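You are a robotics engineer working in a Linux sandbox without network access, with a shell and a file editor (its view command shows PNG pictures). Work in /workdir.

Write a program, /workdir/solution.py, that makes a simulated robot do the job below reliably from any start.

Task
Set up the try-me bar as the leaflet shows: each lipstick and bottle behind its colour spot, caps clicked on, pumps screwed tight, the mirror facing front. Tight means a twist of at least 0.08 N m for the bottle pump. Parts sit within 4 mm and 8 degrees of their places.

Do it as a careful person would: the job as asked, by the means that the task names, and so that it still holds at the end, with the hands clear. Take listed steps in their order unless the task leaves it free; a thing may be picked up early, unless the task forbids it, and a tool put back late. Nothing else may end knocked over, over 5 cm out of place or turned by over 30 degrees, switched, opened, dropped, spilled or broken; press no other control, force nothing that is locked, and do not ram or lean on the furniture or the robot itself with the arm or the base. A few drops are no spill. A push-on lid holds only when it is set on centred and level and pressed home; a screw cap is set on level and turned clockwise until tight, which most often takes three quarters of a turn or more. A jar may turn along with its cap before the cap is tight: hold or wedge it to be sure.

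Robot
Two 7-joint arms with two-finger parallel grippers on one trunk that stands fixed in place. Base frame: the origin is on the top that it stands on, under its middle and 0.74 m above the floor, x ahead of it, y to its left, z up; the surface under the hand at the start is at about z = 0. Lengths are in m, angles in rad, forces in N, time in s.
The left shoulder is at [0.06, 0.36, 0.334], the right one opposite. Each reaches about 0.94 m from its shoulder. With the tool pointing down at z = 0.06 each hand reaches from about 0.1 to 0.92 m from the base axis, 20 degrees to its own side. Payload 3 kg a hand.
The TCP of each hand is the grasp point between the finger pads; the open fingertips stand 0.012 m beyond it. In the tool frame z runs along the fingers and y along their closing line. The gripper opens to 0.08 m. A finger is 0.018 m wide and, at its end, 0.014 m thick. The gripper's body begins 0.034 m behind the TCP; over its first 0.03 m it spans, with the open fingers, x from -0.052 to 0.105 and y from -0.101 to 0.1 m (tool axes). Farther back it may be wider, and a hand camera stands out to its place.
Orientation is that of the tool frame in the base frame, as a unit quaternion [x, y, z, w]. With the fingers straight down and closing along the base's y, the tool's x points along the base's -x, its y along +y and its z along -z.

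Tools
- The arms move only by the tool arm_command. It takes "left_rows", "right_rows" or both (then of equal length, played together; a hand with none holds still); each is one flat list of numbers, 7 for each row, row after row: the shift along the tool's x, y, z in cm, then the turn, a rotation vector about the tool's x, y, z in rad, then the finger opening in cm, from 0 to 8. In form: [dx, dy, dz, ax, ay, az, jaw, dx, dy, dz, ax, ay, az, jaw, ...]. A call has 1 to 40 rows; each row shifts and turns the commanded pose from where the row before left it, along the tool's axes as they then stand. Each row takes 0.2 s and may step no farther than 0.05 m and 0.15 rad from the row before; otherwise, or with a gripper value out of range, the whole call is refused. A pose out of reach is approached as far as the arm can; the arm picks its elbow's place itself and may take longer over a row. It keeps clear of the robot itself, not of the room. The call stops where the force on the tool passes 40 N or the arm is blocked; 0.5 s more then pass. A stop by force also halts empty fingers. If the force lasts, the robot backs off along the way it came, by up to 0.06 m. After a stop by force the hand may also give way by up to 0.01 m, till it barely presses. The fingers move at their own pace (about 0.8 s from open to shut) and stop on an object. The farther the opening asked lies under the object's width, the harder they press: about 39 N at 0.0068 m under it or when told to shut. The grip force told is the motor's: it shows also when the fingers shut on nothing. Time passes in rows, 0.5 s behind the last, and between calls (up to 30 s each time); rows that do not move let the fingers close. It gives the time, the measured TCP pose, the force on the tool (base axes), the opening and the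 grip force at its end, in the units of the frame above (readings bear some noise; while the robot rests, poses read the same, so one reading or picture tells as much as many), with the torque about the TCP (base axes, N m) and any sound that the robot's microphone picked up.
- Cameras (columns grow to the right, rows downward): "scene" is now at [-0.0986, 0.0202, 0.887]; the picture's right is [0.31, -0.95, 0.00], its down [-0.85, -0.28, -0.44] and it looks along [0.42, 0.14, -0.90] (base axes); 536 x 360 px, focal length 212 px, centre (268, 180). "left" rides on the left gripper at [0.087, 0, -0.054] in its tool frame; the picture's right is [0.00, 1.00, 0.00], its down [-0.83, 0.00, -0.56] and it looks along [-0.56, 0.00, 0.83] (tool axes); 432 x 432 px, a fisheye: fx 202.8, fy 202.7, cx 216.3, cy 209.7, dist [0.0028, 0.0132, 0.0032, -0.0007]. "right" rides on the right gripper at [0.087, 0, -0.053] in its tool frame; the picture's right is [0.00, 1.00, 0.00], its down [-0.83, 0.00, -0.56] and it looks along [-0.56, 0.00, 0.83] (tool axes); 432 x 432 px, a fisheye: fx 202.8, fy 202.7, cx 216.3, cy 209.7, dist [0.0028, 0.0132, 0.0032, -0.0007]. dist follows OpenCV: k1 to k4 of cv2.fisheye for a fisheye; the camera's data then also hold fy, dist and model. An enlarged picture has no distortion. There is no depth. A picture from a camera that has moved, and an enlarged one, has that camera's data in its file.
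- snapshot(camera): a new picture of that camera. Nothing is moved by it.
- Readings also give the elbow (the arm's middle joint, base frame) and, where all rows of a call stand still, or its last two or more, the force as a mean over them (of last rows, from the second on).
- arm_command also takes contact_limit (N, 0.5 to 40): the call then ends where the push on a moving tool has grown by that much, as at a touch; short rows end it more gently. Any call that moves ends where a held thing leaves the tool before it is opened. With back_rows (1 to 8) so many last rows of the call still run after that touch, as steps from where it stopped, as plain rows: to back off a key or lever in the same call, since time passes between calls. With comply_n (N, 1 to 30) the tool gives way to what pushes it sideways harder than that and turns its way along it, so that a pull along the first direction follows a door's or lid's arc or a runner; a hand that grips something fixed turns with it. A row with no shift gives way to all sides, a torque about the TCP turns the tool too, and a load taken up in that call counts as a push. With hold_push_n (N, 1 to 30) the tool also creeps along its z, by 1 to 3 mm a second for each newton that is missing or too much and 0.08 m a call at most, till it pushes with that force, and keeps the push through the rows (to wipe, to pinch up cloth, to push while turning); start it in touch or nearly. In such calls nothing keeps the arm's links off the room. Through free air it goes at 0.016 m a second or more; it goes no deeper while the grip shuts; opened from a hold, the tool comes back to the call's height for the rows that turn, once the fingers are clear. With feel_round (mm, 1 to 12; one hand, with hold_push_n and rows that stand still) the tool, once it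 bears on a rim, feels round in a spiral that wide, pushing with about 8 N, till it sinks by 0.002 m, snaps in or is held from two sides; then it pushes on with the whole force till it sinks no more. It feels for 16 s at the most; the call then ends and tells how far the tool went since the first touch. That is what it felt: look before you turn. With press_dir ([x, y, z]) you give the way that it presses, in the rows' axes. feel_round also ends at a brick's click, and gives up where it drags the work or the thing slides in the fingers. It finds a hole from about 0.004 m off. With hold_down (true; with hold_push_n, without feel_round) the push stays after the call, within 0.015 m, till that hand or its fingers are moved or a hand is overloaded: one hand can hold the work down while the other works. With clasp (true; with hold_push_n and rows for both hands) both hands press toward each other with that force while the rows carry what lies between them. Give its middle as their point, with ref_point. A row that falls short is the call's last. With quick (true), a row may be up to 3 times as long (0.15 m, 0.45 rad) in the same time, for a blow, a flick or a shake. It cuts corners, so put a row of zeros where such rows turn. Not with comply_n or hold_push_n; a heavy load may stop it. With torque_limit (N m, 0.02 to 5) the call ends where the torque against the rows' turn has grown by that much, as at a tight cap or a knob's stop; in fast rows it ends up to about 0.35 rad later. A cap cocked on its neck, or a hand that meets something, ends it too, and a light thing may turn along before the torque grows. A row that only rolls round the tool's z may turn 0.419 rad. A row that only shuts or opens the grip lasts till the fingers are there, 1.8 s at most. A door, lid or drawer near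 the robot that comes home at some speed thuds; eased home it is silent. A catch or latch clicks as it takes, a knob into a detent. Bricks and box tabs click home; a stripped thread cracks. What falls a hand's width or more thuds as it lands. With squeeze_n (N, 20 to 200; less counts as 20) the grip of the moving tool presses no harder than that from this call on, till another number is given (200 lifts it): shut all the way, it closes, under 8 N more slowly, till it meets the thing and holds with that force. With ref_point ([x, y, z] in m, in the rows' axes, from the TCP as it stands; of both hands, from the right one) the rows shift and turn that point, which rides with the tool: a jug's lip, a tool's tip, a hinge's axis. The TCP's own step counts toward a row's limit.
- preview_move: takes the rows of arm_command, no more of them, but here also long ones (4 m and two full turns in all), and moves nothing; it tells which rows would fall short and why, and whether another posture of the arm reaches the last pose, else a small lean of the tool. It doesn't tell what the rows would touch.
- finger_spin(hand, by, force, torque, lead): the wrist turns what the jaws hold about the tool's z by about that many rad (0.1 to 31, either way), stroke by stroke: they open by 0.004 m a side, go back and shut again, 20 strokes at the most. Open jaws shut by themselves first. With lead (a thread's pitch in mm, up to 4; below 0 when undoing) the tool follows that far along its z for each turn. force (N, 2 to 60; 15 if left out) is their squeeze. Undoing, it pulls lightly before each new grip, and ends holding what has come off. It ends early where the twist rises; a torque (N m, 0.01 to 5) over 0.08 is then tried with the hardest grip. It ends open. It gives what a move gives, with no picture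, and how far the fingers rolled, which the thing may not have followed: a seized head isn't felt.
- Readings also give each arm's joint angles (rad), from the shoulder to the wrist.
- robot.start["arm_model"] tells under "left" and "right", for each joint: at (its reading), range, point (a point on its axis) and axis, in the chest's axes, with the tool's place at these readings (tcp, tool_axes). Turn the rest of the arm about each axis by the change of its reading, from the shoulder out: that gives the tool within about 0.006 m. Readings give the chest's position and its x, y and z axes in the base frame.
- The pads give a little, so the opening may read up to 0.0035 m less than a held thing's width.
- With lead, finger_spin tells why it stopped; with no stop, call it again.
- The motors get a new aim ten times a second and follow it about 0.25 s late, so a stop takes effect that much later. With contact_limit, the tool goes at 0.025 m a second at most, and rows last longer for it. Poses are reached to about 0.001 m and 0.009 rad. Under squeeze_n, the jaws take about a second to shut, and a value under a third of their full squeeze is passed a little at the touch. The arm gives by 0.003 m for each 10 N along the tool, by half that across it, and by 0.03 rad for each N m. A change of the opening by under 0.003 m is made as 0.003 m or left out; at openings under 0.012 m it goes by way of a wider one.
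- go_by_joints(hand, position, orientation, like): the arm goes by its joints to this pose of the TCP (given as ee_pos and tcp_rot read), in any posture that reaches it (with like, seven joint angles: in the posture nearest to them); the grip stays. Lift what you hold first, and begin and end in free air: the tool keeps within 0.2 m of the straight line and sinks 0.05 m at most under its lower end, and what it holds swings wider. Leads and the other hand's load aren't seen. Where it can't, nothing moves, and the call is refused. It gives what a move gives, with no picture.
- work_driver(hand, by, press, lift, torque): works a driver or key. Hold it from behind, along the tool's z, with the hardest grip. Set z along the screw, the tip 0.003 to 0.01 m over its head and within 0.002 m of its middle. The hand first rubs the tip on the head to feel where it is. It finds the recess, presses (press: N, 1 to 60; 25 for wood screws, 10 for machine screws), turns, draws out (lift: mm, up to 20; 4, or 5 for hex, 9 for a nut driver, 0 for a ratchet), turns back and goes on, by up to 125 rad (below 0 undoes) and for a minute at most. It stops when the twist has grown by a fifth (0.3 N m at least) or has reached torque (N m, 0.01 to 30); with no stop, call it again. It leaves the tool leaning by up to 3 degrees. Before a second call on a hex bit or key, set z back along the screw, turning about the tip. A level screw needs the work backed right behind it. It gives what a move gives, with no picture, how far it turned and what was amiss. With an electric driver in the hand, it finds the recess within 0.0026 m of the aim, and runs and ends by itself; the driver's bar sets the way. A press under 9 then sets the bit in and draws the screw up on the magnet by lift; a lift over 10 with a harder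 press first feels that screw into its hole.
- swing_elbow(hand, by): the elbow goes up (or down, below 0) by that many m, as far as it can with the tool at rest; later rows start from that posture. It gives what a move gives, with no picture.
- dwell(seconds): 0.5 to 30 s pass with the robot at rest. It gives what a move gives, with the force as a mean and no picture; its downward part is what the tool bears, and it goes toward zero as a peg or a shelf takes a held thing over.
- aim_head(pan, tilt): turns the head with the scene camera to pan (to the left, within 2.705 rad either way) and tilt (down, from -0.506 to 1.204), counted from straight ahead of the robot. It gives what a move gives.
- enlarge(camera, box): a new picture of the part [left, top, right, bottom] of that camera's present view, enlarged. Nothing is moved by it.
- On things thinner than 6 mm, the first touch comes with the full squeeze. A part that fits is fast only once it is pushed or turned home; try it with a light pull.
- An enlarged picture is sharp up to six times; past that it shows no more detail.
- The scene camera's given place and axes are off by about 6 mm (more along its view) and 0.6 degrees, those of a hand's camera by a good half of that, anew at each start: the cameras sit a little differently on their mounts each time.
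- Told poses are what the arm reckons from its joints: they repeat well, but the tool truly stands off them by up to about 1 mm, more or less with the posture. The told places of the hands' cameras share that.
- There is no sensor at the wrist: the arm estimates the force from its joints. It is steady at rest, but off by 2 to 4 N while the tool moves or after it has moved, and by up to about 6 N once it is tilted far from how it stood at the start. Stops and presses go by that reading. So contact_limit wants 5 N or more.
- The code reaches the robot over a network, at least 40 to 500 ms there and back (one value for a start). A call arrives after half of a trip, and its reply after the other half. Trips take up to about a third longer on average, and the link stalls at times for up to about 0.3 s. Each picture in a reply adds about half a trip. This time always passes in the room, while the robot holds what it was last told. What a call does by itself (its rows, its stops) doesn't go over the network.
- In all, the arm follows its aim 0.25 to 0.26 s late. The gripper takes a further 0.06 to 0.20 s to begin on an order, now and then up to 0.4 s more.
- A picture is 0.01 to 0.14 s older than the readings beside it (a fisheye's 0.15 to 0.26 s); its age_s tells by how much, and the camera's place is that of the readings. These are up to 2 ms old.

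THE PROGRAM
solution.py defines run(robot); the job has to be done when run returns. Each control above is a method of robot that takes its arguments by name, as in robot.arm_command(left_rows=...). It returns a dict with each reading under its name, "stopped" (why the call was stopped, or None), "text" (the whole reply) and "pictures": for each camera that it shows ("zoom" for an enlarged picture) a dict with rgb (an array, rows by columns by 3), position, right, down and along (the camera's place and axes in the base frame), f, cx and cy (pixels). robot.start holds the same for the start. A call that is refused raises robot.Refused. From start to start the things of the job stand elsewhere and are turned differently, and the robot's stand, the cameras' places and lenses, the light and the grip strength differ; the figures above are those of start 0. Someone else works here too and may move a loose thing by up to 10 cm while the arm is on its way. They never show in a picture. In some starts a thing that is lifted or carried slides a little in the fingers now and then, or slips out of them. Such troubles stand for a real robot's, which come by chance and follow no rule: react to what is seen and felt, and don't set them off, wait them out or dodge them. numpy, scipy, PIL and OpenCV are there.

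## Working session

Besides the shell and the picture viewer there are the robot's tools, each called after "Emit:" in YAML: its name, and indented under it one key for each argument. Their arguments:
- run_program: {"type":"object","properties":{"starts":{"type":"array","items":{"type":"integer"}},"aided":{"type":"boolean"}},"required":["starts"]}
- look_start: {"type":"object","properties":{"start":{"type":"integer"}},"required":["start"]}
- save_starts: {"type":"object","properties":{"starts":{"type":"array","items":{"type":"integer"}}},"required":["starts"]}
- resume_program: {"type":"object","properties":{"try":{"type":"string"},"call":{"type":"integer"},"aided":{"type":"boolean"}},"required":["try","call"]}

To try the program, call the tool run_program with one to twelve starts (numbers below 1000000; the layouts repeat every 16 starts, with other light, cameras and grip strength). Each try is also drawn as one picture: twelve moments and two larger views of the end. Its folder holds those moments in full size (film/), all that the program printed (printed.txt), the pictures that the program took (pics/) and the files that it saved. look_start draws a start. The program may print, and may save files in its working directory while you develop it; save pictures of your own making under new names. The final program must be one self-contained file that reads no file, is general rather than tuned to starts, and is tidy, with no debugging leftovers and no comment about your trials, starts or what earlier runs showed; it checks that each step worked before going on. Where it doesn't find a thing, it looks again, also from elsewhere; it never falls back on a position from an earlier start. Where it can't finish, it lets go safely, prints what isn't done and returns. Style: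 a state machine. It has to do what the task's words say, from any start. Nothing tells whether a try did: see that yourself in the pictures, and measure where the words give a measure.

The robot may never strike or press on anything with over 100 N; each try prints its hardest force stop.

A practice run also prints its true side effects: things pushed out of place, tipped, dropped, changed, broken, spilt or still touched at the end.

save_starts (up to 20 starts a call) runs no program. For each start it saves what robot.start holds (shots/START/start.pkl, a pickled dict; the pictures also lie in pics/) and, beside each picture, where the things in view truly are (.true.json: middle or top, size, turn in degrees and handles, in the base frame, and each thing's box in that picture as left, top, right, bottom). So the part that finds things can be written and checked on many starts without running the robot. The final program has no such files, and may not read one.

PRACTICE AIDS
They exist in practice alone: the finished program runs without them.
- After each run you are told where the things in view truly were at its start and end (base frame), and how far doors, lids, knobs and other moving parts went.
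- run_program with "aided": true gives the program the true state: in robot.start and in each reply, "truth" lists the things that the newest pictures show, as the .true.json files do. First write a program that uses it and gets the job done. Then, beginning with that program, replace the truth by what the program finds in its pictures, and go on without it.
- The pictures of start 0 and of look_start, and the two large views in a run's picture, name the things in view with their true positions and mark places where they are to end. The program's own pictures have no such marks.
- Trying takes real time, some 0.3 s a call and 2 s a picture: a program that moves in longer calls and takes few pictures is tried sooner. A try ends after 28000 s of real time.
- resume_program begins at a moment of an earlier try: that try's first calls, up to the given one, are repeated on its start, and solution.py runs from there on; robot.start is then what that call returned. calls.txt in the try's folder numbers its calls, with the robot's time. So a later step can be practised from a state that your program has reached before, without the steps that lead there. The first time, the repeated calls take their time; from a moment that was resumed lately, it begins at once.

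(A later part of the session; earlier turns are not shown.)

Emit:
run_program:
  starts: [0,2,4,5,7,8,9,10,11,13,14,15]
  aided: true

```text
start 0: the program ran to its end; ended at 98 s after 64 calls; force stops 0; side effects: none; picture: runs/011_start0/film.png
truly, at the start (base frame, m): try-me bar middle [0.369, 0.036, 0.016], turned -95.0 degrees; ruby tester lipstick middle [0.454, 0.269, 0.035], turned -114.0 degrees; coral tester lipstick middle [0.334, 0.216, 0.035], turned -17.0 degrees; petal tester lipstick middle [0.386, 0.258, 0.035], turned -124.0 degrees; plum tester lipstick middle [0.253, 0.235, 0.035], turned -99.0 degrees; buff tester bottle middle [0.543, -0.147, 0.037], turned -104.0 degrees; pecan tester bottle middle [0.318, -0.178, 0.037], turned 139.0 degrees; tester mirror middle [0.416, 0.469, 0.067], turned -95.0 degrees; swab pot middle [0.607, -0.157, 0.039], turned 51.0 degrees; bottle pump middle [0.185, -0.155, 0.052], turned -52.0 degrees; bottle pump middle [0.224, -0.206, 0.052], turned -52.0 degrees; mirror rest middle [0.413, 0.469, 0.011], turned -95.0 degrees; try-me bar leaflet middle [0.589, 0.127, 0.133], turned -90.0 degrees; broad security case middle [0.445, -0.39, 0.038], turned -86.0 degrees
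truly, at the end (base frame, m): try-me bar middle [0.369, 0.036, 0.016], turned -95.0 degrees; ruby tester lipstick middle [0.454, 0.269, 0.035], turned -114.0 degrees; coral tester lipstick middle [0.334, 0.216, 0.035], turned -17.0 degrees; petal tester lipstick middle [0.386, 0.258, 0.035], turned -124.0 degrees; plum tester lipstick middle [0.253, 0.235, 0.035], turned -99.0 degrees; buff tester bottle middle [0.543, -0.147, 0.037], turned -104.0 degrees; pecan tester bottle middle [0.318, -0.178, 0.037], turned 139.0 degrees; tester mirror middle [0.416, 0.469, 0.067], turned -95.0 degrees; swab pot middle [0.607, -0.157, 0.039], turned 51.0 degrees; lipstick cap middle [0.248, 0.11, 0.021], turned 140.0 degrees; lipstick cap middle [0.215, 0.054, 0.021], turned 85.0 degrees; lipstick cap middle [0.25, -0.031, 0.021], turned 82.0 degrees; lipstick cap middle [0.186, -0.031, 0.021], turned 84.0 degrees; bottle pump middle [0.185, -0.155, 0.052], turned -52.0 degrees; bottle pump middle [0.224, -0.206, 0.052], turned -52.0 degrees; slim security case middle [0.445, -0.495, 0.046], turned -98.0 degrees
[367.74  37.1 ] -94.75
[368.61  36.96] -94.78

start 2: the program ran to its end; ended at 80 s after 64 calls; force stops 0; side effects: none; picture: runs/011_start2/film.png
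truly, at the start (base frame, m): try-me bar middle [0.367, 0.031, 0.016], turned -92.0 degrees; ruby tester lipstick middle [0.367, 0.223, 0.035], turned -55.0 degrees; coral tester lipstick middle [0.257, 0.253, 0.035], turned 59.0 degrees; petal tester lipstick middle [0.428, 0.292, 0.035], turned -92.0 degrees; plum tester lipstick middle [0.28, 0.316, 0.035], turned 85.0 degrees; buff tester bottle middle [0.431, -0.309, 0.037], turned -75.0 degrees; pecan tester bottle middle [0.386, -0.162, 0.037], turned -82.0 degrees; tester mirror middle [0.446, 0.419, 0.067], turned -121.0 degrees; swab pot middle [0.508, -0.233, 0.039], turned 117.0 degrees; lipstick cap middle [0.194, 0.139, 0.021], turned 113.0 degrees; lipstick cap middle [0.217, 0.064, 0.021], turned 76.0 degrees; lipstick cap middle [0.218, 0.018, 0.021], turned 88.0 degrees; lipstick cap middle [0.161, -0.02, 0.021], turned -48.0 degrees; bottle pump middle [0.279, -0.209, 0.052], turned -114.0 degrees; bottle pump middle [0.253, -0.267, 0.052], turned -114.0 degrees; mirror rest middle [0.443, 0.421, 0.011], turned -121.0 degrees
truly, at the end (base frame, m): try-me bar middle [0.367, 0.031, 0.016], turned -92.0 degrees; ruby tester lipstick middle [0.367, 0.223, 0.035], turned -55.0 degrees; coral tester lipstick middle [0.257, 0.253, 0.035], turned 59.0 degrees; petal tester lipstick middle [0.428, 0.292, 0.035], turned -92.0 degrees; plum tester lipstick middle [0.28, 0.316, 0.035], turned 85.0 degrees; buff tester bottle middle [0.431, -0.309, 0.037], turned -75.0 degrees; pecan tester bottle middle [0.386, -0.162, 0.037], turned -82.0 degrees; tester mirror middle [0.446, 0.419, 0.067], turned -121.0 degrees; swab pot middle [0.508, -0.233, 0.039], turned 117.0 degrees; lipstick cap middle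 [0.194, 0.139, 0.021], turned 113.0 degrees; lipstick cap middle [0.217, 0.064, 0.021], turned 76.0 degrees; lipstick cap middle [0.218, 0.018, 0.021], turned 88.0 degrees; lipstick cap middle [0.161, -0.02, 0.021], turned -48.0 degrees; bottle pump middle [0.279, -0.209, 0.052], turned -114.0 degrees; bottle pump middle [0.253, -0.267, 0.052], turned -114.0 degrees; slim security case middle [0.445, -0.495, 0.046], turned -98.0 degrees
[366.89  31.96] -92.24
[366.94  32.16] -92.06

start 4: the program ran to its end; ended at 78 s after 64 calls; force stops 0; side effects: none; picture: runs/011_start4/film.png
truly, at the start (base frame, m): try-me bar middle [0.35, -0.01, 0.016], turned -111.0 degrees; ruby tester lipstick middle [0.332, 0.275, 0.035], turned 94.0 degrees; coral tester lipstick middle [0.148, 0.077, 0.035], turned -130.0 degrees; petal tester lipstick middle [0.268, 0.183, 0.035], turned -60.0 degrees; plum tester lipstick middle [0.155, 0.145, 0.035], turned -63.0 degrees; buff tester bottle middle [0.321, -0.366, 0.037], turned -93.0 degrees; pecan tester bottle middle [0.439, -0.21, 0.037], turned -72.0 degrees; tester mirror middle [0.43, 0.274, 0.067], turned -81.0 degrees; swab pot middle [0.455, -0.301, 0.039], turned 84.0 degrees; lipstick cap middle [0.2, 0.14, 0.021], turned 97.0 degrees; lipstick cap middle [0.171, -0.098, 0.021], turned 178.0 degrees; bottle pump middle [0.285, -0.214, 0.052], turned -98.0 degrees; bottle pump middle [0.276, -0.278, 0.052], turned -98.0 degrees; try-me bar leaflet middle [0.593, 0.026, 0.133], turned -91.0 degrees; mirror rest middle [0.427, 0.273, 0.011], turned -81.0 degrees; broad security case middle [0.395, -0.44, 0.038], turned -86.0 degrees
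truly, at the end (base frame, m): try-me bar middle [0.35, -0.01, 0.016], turned -111.0 degrees; ruby tester lipstick middle [0.332, 0.275, 0.035], turned 94.0 degrees; coral tester lipstick middle [0.148, 0.077, 0.035], turned -130.0 degrees; petal tester lipstick middle [0.268, 0.183, 0.035], turned -60.0 degrees; plum tester lipstick middle [0.155, 0.145, 0.035], turned -63.0 degrees; buff tester bottle middle [0.321, -0.366, 0.037], turned -93.0 degrees; pecan tester bottle middle [0.439, -0.21, 0.037], turned -72.0 degrees; tester mirror middle [0.43, 0.274, 0.067], turned -81.0 degrees; swab pot middle [0.455, -0.301, 0.039], turned 84.0 degrees; lipstick cap middle [0.2, 0.14, 0.021], turned 97.0 degrees; lipstick cap middle [0.189, 0.018, 0.021], turned -136.0 degrees; lipstick cap middle [0.148, -0.045, 0.021], turned 97.0 degrees; lipstick cap middle [0.171, -0.098, 0.021], turned 178.0 degrees; bottle pump middle [0.285, -0.214, 0.052], turned -98.0 degrees; bottle pump middle [0.276, -0.278, 0.052], turned -98.0 degrees; broad security case middle [0.395, -0.44, 0.038], turned -86.0 degrees
[350.   -10.71] -111.19
[350.14 -10.32] -111.34

start 5: the program ran to its end; ended at 84 s after 64 calls; force stops 0; side effects: none; picture: runs/011_start5/film.png
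truly, at the start (base frame, m): try-me bar middle [0.325, 0.063, 0.016], turned -95.0 degrees; ruby tester lipstick middle [0.363, 0.247, 0.035], turned -75.0 degrees; coral tester lipstick middle [0.217, 0.28, 0.035], turned -103.0 degrees; petal tester lipstick middle [0.443, 0.16, 0.035], turned -85.0 degrees; plum tester lipstick middle [0.292, 0.387, 0.035], turned -81.0 degrees; buff tester bottle middle [0.326, -0.249, 0.037], turned -112.0 degrees; pecan tester bottle middle [0.292, -0.184, 0.037], turned -55.0 degrees; tester mirror middle [0.467, 0.358, 0.067], turned -76.0 degrees; swab pot middle [0.404, -0.149, 0.039], turned 164.0 degrees; lipstick cap middle [0.17, 0.221, 0.021], turned 7.0 degrees; lipstick cap middle [0.196, 0.171, 0.021], turned 125.0 degrees; lipstick cap middle [0.158, 0.082, 0.021], turned 72.0 degrees; bottle pump middle [0.171, -0.152, 0.052], turned -53.0 degrees; bottle pump middle [0.209, -0.203, 0.052], turned -53.0 degrees; try-me bar leaflet middle [0.581, 0.058, 0.133], turned -87.0 degrees; mirror rest middle [0.464, 0.357, 0.011], turned -76.0 degrees
truly, at the end (base frame, m): try-me bar middle [0.325, 0.063, 0.016], turned -95.0 degrees; ruby tester lipstick middle [0.363, 0.247, 0.035], turned -75.0 degrees; coral tester lipstick middle [0.217, 0.28, 0.035], turned -103.0 degrees; petal tester lipstick middle [0.443, 0.16, 0.035], turned -85.0 degrees; plum tester lipstick middle [0.292, 0.387, 0.035], turned -81.0 degrees; buff tester bottle middle [0.326, -0.249, 0.037], turned -112.0 degrees; pecan tester bottle middle [0.292, -0.184, 0.037], turned -55.0 degrees; tester mirror middle [0.467, 0.358, 0.067], turned -76.0 degrees; swab pot middle [0.404, -0.149, 0.039], turned 164.0 degrees; lipstick cap middle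 [0.196, 0.171, 0.021], turned 125.0 degrees; lipstick cap middle [0.158, 0.082, 0.021], turned 72.0 degrees; lipstick cap middle [0.114, 0.09, 0.021], turned 53.0 degrees; bottle pump middle [0.171, -0.152, 0.052], turned -53.0 degrees; bottle pump middle [0.209, -0.203, 0.052], turned -53.0 degrees; slim security case middle [0.395, -0.445, 0.046], turned -98.0 degrees; broad security case middle [0.395, -0.34, 0.038], turned -86.0 degrees
[323.71  64.56] -95.16
[324.64  63.64] -95.26

start 7: the program ran to its end; ended at 85 s after 64 calls; force stops 0; side effects: none; picture: runs/011_start7/film.png
truly, at the start (base frame, m): try-me bar middle [0.36, -0.033, 0.016], turned -93.0 degrees; ruby tester lipstick middle [0.444, 0.254, 0.035], turned -82.0 degrees; coral tester lipstick middle [0.197, 0.046, 0.035], turned -88.0 degrees; petal tester lipstick middle [0.323, 0.151, 0.035], turned -119.0 degrees; plum tester lipstick middle [0.233, 0.241, 0.035], turned -39.0 degrees; buff tester bottle middle [0.41, -0.38, 0.037], turned -107.0 degrees; pecan tester bottle middle [0.415, -0.242, 0.037], turned -67.0 degrees; tester mirror middle [0.36, 0.324, 0.067], turned -113.0 degrees; swab pot middle [0.536, -0.282, 0.039], turned 107.0 degrees; lipstick cap middle [0.247, 0.054, 0.021], turned -89.0 degrees; lipstick cap middle [0.229, -0.031, 0.021], turned 72.0 degrees; lipstick cap middle [0.316, -0.223, 0.021], turned 68.0 degrees; lipstick cap middle [0.167, -0.128, 0.021], turned 70.0 degrees; bottle pump middle [0.332, -0.325, 0.052], turned -112.0 degrees; bottle pump middle [0.307, -0.384, 0.052], turned -112.0 degrees; try-me bar leaflet middle [0.582, -0.016, 0.133], turned -90.0 degrees
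truly, at the end (base frame, m): try-me bar middle [0.36, -0.033, 0.016], turned -93.0 degrees; ruby tester lipstick middle [0.444, 0.254, 0.035], turned -82.0 degrees; coral tester lipstick middle [0.197, 0.046, 0.035], turned -88.0 degrees; petal tester lipstick middle [0.323, 0.151, 0.035], turned -119.0 degrees; plum tester lipstick middle [0.233, 0.241, 0.035], turned -39.0 degrees; buff tester bottle middle [0.41, -0.38, 0.037], turned -107.0 degrees; pecan tester bottle middle [0.415, -0.242, 0.037], turned -67.0 degrees; tester mirror middle [0.36, 0.324, 0.067], turned -113.0 degrees; swab pot middle [0.536, -0.282, 0.039], turned 107.0 degrees; lipstick cap middle [0.247, 0.054, 0.021], turned -89.0 degrees; lipstick cap middle [0.229, -0.031, 0.021], turned 72.0 degrees; lipstick cap middle [0.316, -0.223, 0.021], turned 68.0 degrees; lipstick cap middle [0.167, -0.128, 0.021], turned 70.0 degrees; bottle pump middle [0.332, -0.325, 0.052], turned -112.0 degrees; bottle pump middle [0.307, -0.384, 0.052], turned -112.0 degrees; broad security case middle [0.445, -0.49, 0.038], turned -86.0 degrees
[359.52 -33.33] -93.16
[359.51 -33.68] -93.61

start 8: the program ran to its end; ended at 87 s after 64 calls; force stops 0; side effects: none; picture: runs/011_start8/film.png
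truly, at the start (base frame, m): try-me bar middle [0.391, 0.019, 0.016], turned -87.0 degrees; ruby tester lipstick middle [0.435, 0.333, 0.035], turned -43.0 degrees; coral tester lipstick middle [0.339, 0.219, 0.035], turned -108.0 degrees; petal tester lipstick middle [0.446, 0.216, 0.035], turned -60.0 degrees; plum tester lipstick middle [0.247, 0.215, 0.035], turned -66.0 degrees; buff tester bottle middle [0.407, -0.254, 0.037], turned -88.0 degrees; pecan tester bottle middle [0.41, -0.195, 0.037], turned -61.0 degrees; tester mirror middle [0.307, 0.444, 0.067], turned -68.0 degrees; swab pot middle [0.506, -0.217, 0.039], turned 93.0 degrees; bottle pump middle [0.283, -0.199, 0.052], turned -64.0 degrees; bottle pump middle [0.311, -0.257, 0.052], turned -64.0 degrees; try-me bar leaflet middle [0.606, 0.051, 0.133], turned -87.0 degrees; broad security case middle [0.445, -0.39, 0.038], turned -86.0 degrees; mirror rest middle [0.304, 0.443, 0.011], turned -68.0 degrees; slim security case middle [0.445, -0.495, 0.046], turned -98.0 degrees; pump holder middle [0.297, -0.228, 0.028], turned -64.0 degrees
truly, at the end (base frame, m): try-me bar middle [0.391, 0.019, 0.016], turned -87.0 degrees; ruby tester lipstick middle [0.435, 0.333, 0.035], turned -43.0 degrees; coral tester lipstick middle [0.339, 0.219, 0.035], turned -108.0 degrees; petal tester lipstick middle [0.446, 0.216, 0.035], turned -60.0 degrees; plum tester lipstick middle [0.247, 0.215, 0.035], turned -66.0 degrees; buff tester bottle middle [0.407, -0.254, 0.037], turned -88.0 degrees; pecan tester bottle middle [0.41, -0.195, 0.037], turned -61.0 degrees; tester mirror middle [0.307, 0.444, 0.067], turned -68.0 degrees; swab pot middle [0.506, -0.217, 0.039], turned 93.0 degrees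; lipstick cap middle [0.198, 0.107, 0.021], turned 113.0 degrees; lipstick cap middle [0.2, -0.005, 0.021], turned 118.0 degrees; lipstick cap middle [0.246, 0.064, 0.021], turned -1.0 degrees; lipstick cap middle [0.243, -0.132, 0.021], turned 121.0 degrees; bottle pump middle [0.283, -0.199, 0.052], turned -64.0 degrees; bottle pump middle [0.311, -0.257, 0.052], turned -64.0 degrees; slim security case middle [0.445, -0.495, 0.046], turned -98.0 degrees
[391.45  18.85] -86.57
[392.14  18.76] -86.62

start 9: the program ran to its end; ended at 77 s after 64 calls; force stops 0; side effects: none; picture: runs/011_start9/film.png
truly, at the start (base frame, m): try-me bar middle [0.348, -0.021, 0.016], turned -112.0 degrees; ruby tester lipstick middle [0.463, 0.182, 0.035], turned -105.0 degrees; coral tester lipstick middle [0.188, 0.167, 0.035], turned -126.0 degrees; petal tester lipstick middle [0.301, 0.236, 0.035], turned 13.0 degrees; plum tester lipstick middle [0.364, 0.215, 0.035], turned -58.0 degrees; buff tester bottle middle [0.442, -0.337, 0.037], turned -131.0 degrees; pecan tester bottle middle [0.356, -0.251, 0.037], turned -74.0 degrees; tester mirror middle [0.375, 0.389, 0.067], turned -82.0 degrees; swab pot middle [0.45, -0.241, 0.039], turned 87.0 degrees; bottle pump middle [0.283, -0.265, 0.052], turned -93.0 degrees; bottle pump middle [0.28, -0.329, 0.052], turned -93.0 degrees; try-me bar leaflet middle [0.592, -0.046, 0.133], turned -90.0 degrees; broad security case middle [0.395, -0.44, 0.038], turned -86.0 degrees; mirror rest middle [0.371, 0.389, 0.011], turned -82.0 degrees; pump holder middle [0.282, -0.297, 0.028], turned -93.0 degrees
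truly, at the end (base frame, m): try-me bar middle [0.348, -0.021, 0.016], turned -112.0 degrees; ruby tester lipstick middle [0.463, 0.182, 0.035], turned -105.0 degrees; coral tester lipstick middle [0.188, 0.167, 0.035], turned -126.0 degrees; petal tester lipstick middle [0.301, 0.236, 0.035], turned 13.0 degrees; plum tester lipstick middle [0.364, 0.215, 0.035], turned -58.0 degrees; buff tester bottle middle [0.442, -0.337, 0.037], turned -131.0 degrees; pecan tester bottle middle [0.356, -0.251, 0.037], turned -74.0 degrees; tester mirror middle [0.375, 0.389, 0.067], turned -82.0 degrees; swab pot middle [0.45, -0.241, 0.039], turned 87.0 degrees; lipstick cap middle [0.108, -0.036, 0.021], turned 66.0 degrees; lipstick cap middle [0.172, -0.093, 0.021], turned 99.0 degrees; lipstick cap middle [0.194, 0.033, 0.021], turned 169.0 degrees; lipstick cap middle [0.167, -0.015, 0.021], turned 136.0 degrees; bottle pump middle [0.283, -0.265, 0.052], turned -93.0 degrees; bottle pump middle [0.28, -0.329, 0.052], turned -93.0 degrees; broad security case middle [0.395, -0.44, 0.038], turned -86.0 degrees
[347.8  -22.02] -111.66
[348.06 -21.61] -111.6

start 10: the program ran to its end; ended at 72 s after 64 calls; force stops 0; side effects: none; picture: runs/011_start10/film.png
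truly, at the start (base frame, m): try-me bar middle [0.357, 0.045, 0.016], turned -85.0 degrees; ruby tester lipstick middle [0.385, 0.309, 0.035], turned -37.0 degrees; coral tester lipstick middle [0.426, 0.302, 0.035], turned -175.0 degrees; petal tester lipstick middle [0.31, 0.247, 0.035], turned -80.0 degrees; plum tester lipstick middle [0.224, 0.338, 0.035], turned -109.0 degrees; buff tester bottle middle [0.437, -0.307, 0.037], turned -79.0 degrees; pecan tester bottle middle [0.431, -0.215, 0.037], turned -91.0 degrees; tester mirror middle [0.348, 0.471, 0.067], turned -74.0 degrees; swab pot middle [0.522, -0.199, 0.039], turned 108.0 degrees; lipstick cap middle [0.181, 0.102, 0.021], turned 80.0 degrees; lipstick cap middle [0.197, -0.036, 0.021], turned -32.0 degrees; lipstick cap middle [0.2, 0.038, 0.021], turned 70.0 degrees; lipstick cap middle [0.255, -0.146, 0.021], turned 86.0 degrees; bottle pump middle [0.342, -0.188, 0.052], turned -112.0 degrees; bottle pump middle [0.318, -0.247, 0.052], turned -112.0 degrees; try-me bar leaflet middle [0.57, 0.078, 0.133], turned -86.0 degrees
truly, at the end (base frame, m): try-me bar middle [0.357, 0.045, 0.016], turned -85.0 degrees; ruby tester lipstick middle [0.385, 0.309, 0.035], turned -37.0 degrees; coral tester lipstick middle [0.426, 0.302, 0.035], turned -175.0 degrees; petal tester lipstick middle [0.31, 0.247, 0.035], turned -80.0 degrees; plum tester lipstick middle [0.224, 0.338, 0.035], turned -109.0 degrees; buff tester bottle middle [0.437, -0.307, 0.037], turned -79.0 degrees; pecan tester bottle middle [0.431, -0.215, 0.037], turned -91.0 degrees; tester mirror middle [0.348, 0.471, 0.067], turned -74.0 degrees; swab pot middle [0.522, -0.199, 0.039], turned 108.0 degrees; lipstick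 cap middle [0.181, 0.102, 0.021], turned 80.0 degrees; lipstick cap middle [0.197, -0.036, 0.021], turned -32.0 degrees; lipstick cap middle [0.2, 0.038, 0.021], turned 70.0 degrees; lipstick cap middle [0.255, -0.146, 0.021], turned 86.0 degrees; bottle pump middle [0.342, -0.188, 0.052], turned -112.0 degrees; bottle pump middle [0.318, -0.247, 0.052], turned -112.0 degrees; slim security case middle [0.445, -0.495, 0.046], turned -98.0 degrees
[358.03  44.37] -84.94
[357.51  44.88] -84.91

start 11: the program ran to its end; ended at 92 s after 64 calls; force stops 0; side effects: none; picture: runs/011_start11/film.png
truly, at the start (base frame, m): try-me bar middle [0.333, 0.006, 0.016], turned -94.0 degrees; ruby tester lipstick middle [0.419, 0.192, 0.035], turned -64.0 degrees; coral tester lipstick middle [0.253, 0.242, 0.035], turned -66.0 degrees; petal tester lipstick middle [0.351, 0.23, 0.035], turned -113.0 degrees; plum tester lipstick middle [0.183, 0.128, 0.035], turned -172.0 degrees; buff tester bottle middle [0.279, -0.22, 0.037], turned 85.0 degrees; pecan tester bottle middle [0.41, -0.184, 0.037], turned -107.0 degrees; tester mirror middle [0.285, 0.406, 0.067], turned -76.0 degrees; swab pot middle [0.455, -0.245, 0.039], turned -117.0 degrees; lipstick cap middle [0.221, 0.046, 0.021], turned 90.0 degrees; bottle pump middle [0.192, -0.18, 0.052], turned -108.0 degrees; bottle pump middle [0.172, -0.241, 0.052], turned -108.0 degrees; broad security case middle [0.395, -0.44, 0.038], turned -86.0 degrees; try-me bar leaflet middle [0.579, 0.052, 0.133], turned -90.0 degrees; slim security case middle [0.395, -0.545, 0.046], turned -98.0 degrees; tall security case middle [0.285, -0.46, 0.054], turned -84.0 degrees
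truly, at the end (base frame, m): try-me bar middle [0.333, 0.006, 0.016], turned -94.0 degrees; ruby tester lipstick middle [0.419, 0.192, 0.035], turned -64.0 degrees; coral tester lipstick middle [0.253, 0.242, 0.035], turned -66.0 degrees; petal tester lipstick middle [0.351, 0.23, 0.035], turned -113.0 degrees; plum tester lipstick middle [0.183, 0.128, 0.035], turned -172.0 degrees; buff tester bottle middle [0.279, -0.22, 0.037], turned 85.0 degrees; pecan tester bottle middle [0.41, -0.184, 0.037], turned -107.0 degrees; tester mirror middle [0.285, 0.406, 0.067], turned -76.0 degrees; swab pot middle [0.455, -0.245, 0.039], turned -117.0 degrees; lipstick cap middle [0.163, 0.024, 0.021], turned 119.0 degrees; lipstick cap middle [0.221, 0.046, 0.021], turned 90.0 degrees; lipstick cap middle [0.162, -0.054, 0.021], turned 107.0 degrees; lipstick cap middle [0.118, -0.076, 0.021], turned 104.0 degrees; bottle pump middle [0.192, -0.18, 0.052], turned -108.0 degrees; bottle pump middle [0.172, -0.241, 0.052], turned -108.0 degrees; broad security case middle [0.395, -0.44, 0.038], turned -86.0 degrees
[332.78   6.41] -93.9
[332.67   5.75] -94.0

start 13: the program ran to its end; ended at 97 s after 64 calls; force stops 0; side effects: none; picture: runs/011_start13/film.png
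truly, at the start (base frame, m): try-me bar middle [0.305, 0.061, 0.016], turned -90.0 degrees; ruby tester lipstick middle [0.345, 0.367, 0.035], turned -94.0 degrees; coral tester lipstick middle [0.302, 0.312, 0.035], turned -129.0 degrees; petal tester lipstick middle [0.423, 0.26, 0.035], turned -86.0 degrees; plum tester lipstick middle [0.229, 0.271, 0.035], turned 61.0 degrees; buff tester bottle middle [0.36, -0.22, 0.037], turned -87.0 degrees; pecan tester bottle middle [0.427, -0.043, 0.037], turned -59.0 degrees; tester mirror middle [0.285, 0.478, 0.067], turned -80.0 degrees; swab pot middle [0.431, -0.157, 0.039], turned 110.0 degrees; lipstick cap middle [0.195, 0.194, 0.021], turned 75.0 degrees; lipstick cap middle [0.181, 0.085, 0.021], turned 75.0 degrees; lipstick cap middle [0.159, -0.009, 0.021], turned 70.0 degrees; bottle pump middle [0.259, -0.134, 0.052], turned -73.0 degrees; bottle pump middle [0.278, -0.196, 0.052], turned -73.0 degrees; try-me bar leaflet middle [0.588, 0.108, 0.133], turned -92.0 degrees; mirror rest middle [0.282, 0.477, 0.011], turned -80.0 degrees
truly, at the end (base frame, m): try-me bar middle [0.305, 0.061, 0.016], turned -90.0 degrees; ruby tester lipstick middle [0.345, 0.367, 0.035], turned -94.0 degrees; coral tester lipstick middle [0.302, 0.312, 0.035], turned -129.0 degrees; petal tester lipstick middle [0.423, 0.26, 0.035], turned -86.0 degrees; plum tester lipstick middle [0.229, 0.271, 0.035], turned 61.0 degrees; buff tester bottle middle [0.36, -0.22, 0.037], turned -87.0 degrees; pecan tester bottle middle [0.427, -0.043, 0.037], turned -59.0 degrees; tester mirror middle [0.285, 0.478, 0.067], turned -80.0 degrees; swab pot middle [0.431, -0.157, 0.039], turned 110.0 degrees; lipstick cap middle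 [0.137, 0.096, 0.021], turned 89.0 degrees; lipstick cap middle [0.195, 0.194, 0.021], turned 75.0 degrees; lipstick cap middle [0.181, 0.085, 0.021], turned 75.0 degrees; lipstick cap middle [0.159, -0.009, 0.021], turned 70.0 degrees; bottle pump middle [0.259, -0.134, 0.052], turned -73.0 degrees; bottle pump middle [0.278, -0.196, 0.052], turned -73.0 degrees; slim security case middle [0.395, -0.445, 0.046], turned -98.0 degrees
[304.33  60.36] -90.43
[304.52  59.78] -90.38

start 14: the program ran to its end; ended at 84 s after 64 calls; force stops 0; side effects: none; picture: runs/011_start14/film.png
truly, at the start (base frame, m): try-me bar middle [0.367, 0.017, 0.016], turned -92.0 degrees; ruby tester lipstick middle [0.386, 0.346, 0.035], turned -88.0 degrees; coral tester lipstick middle [0.275, 0.275, 0.035], turned -138.0 degrees; petal tester lipstick middle [0.302, 0.2, 0.035], turned 51.0 degrees; plum tester lipstick middle [0.38, 0.261, 0.035], turned 74.0 degrees; buff tester bottle middle [0.412, -0.261, 0.037], turned -90.0 degrees; pecan tester bottle middle [0.394, -0.172, 0.037], turned -86.0 degrees; tester mirror middle [0.426, 0.444, 0.067], turned -94.0 degrees; swab pot middle [0.523, -0.137, 0.039], turned -84.0 degrees; lipstick cap middle [0.246, 0.085, 0.021], turned 62.0 degrees; lipstick cap middle [0.247, 0.033, 0.021], turned 74.0 degrees; bottle pump middle [0.323, -0.178, 0.052], turned -108.0 degrees; bottle pump middle [0.303, -0.239, 0.052], turned -108.0 degrees; try-me bar leaflet middle [0.611, 0.114, 0.133], turned -94.0 degrees; broad security case middle [0.445, -0.39, 0.038], turned -86.0 degrees; pump holder middle [0.313, -0.208, 0.028], turned -108.0 degrees
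truly, at the end (base frame, m): try-me bar middle [0.367, 0.017, 0.016], turned -92.0 degrees; ruby tester lipstick middle [0.386, 0.346, 0.035], turned -88.0 degrees; coral tester lipstick middle [0.275, 0.275, 0.035], turned -138.0 degrees; petal tester lipstick middle [0.302, 0.2, 0.035], turned 51.0 degrees; plum tester lipstick middle [0.38, 0.261, 0.035], turned 74.0 degrees; buff tester bottle middle [0.412, -0.261, 0.037], turned -90.0 degrees; pecan tester bottle middle [0.394, -0.172, 0.037], turned -86.0 degrees; tester mirror middle [0.426, 0.444, 0.067], turned -94.0 degrees; swab pot middle [0.523, -0.137, 0.039], turned -84.0 degrees; lipstick cap middle [0.161, 0.083, 0.021], turned -74.0 degrees; lipstick cap middle [0.246, 0.085, 0.021], turned 62.0 degrees; lipstick cap middle [0.247, 0.033, 0.021], turned 74.0 degrees; lipstick cap middle [0.193, -0.063, 0.021], turned 114.0 degrees; bottle pump middle [0.323, -0.178, 0.052], turned -108.0 degrees; bottle pump middle [0.303, -0.239, 0.052], turned -108.0 degrees; slim security case middle [0.445, -0.495, 0.046], turned -98.0 degrees
[367.91  17.42] -91.63
[368.07  17.39] -91.73

start 15: the program ran to its end; ended at 94 s after 64 calls; force stops 0; side effects: none; picture: runs/011_start15/film.png
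truly, at the start (base frame, m): try-me bar middle [0.327, 0.017, 0.016], turned -92.0 degrees; ruby tester lipstick middle [0.358, 0.317, 0.035], turned -74.0 degrees; coral tester lipstick middle [0.201, 0.173, 0.035], turned -133.0 degrees; petal tester lipstick middle [0.325, 0.192, 0.035], turned -91.0 degrees; plum tester lipstick middle [0.222, 0.234, 0.035], turned -78.0 degrees; buff tester bottle middle [0.512, -0.255, 0.037], turned 33.0 degrees; pecan tester bottle middle [0.37, -0.201, 0.037], turned -50.0 degrees; tester mirror middle [0.281, 0.355, 0.067], turned -97.0 degrees; swab pot middle [0.41, -0.27, 0.039], turned 108.0 degrees; bottle pump middle [0.294, -0.194, 0.052], turned -95.0 degrees; bottle pump middle [0.289, -0.258, 0.052], turned -95.0 degrees; try-me bar leaflet middle [0.525, 0.07, 0.133], turned -87.0 degrees; pump holder middle [0.292, -0.226, 0.028], turned -95.0 degrees; broad security case middle [0.395, -0.44, 0.038], turned -86.0 degrees; tall security case middle [0.285, -0.46, 0.054], turned -84.0 degrees; slim security case middle [0.395, -0.545, 0.046], turned -98.0 degrees
truly, at the end (base frame, m): try-me bar middle [0.327, 0.017, 0.016], turned -92.0 degrees; ruby tester lipstick middle [0.358, 0.317, 0.035], turned -74.0 degrees; coral tester lipstick middle [0.201, 0.173, 0.035], turned -133.0 degrees; petal tester lipstick middle [0.325, 0.192, 0.035], turned -91.0 degrees; plum tester lipstick middle [0.222, 0.234, 0.035], turned -78.0 degrees; buff tester bottle middle [0.512, -0.255, 0.037], turned 33.0 degrees; pecan tester bottle middle [0.37, -0.201, 0.037], turned -50.0 degrees; tester mirror middle [0.281, 0.355, 0.067], turned -97.0 degrees; swab pot middle [0.41, -0.27, 0.039], turned 108.0 degrees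; lipstick cap middle [0.116, 0.03, 0.021], turned 82.0 degrees; lipstick cap middle [0.173, 0.065, 0.021], turned 69.0 degrees; lipstick cap middle [0.176, 0.021, 0.021], turned -35.0 degrees; lipstick cap middle [0.11, -0.034, 0.021], turned -122.0 degrees; bottle pump middle [0.294, -0.194, 0.052], turned -95.0 degrees; bottle pump middle [0.289, -0.258, 0.052], turned -95.0 degrees; broad security case middle [0.395, -0.44, 0.038], turned -86.0 degrees
[328.14  17.61] -91.63
[327.83  19.6 ] -91.31
```

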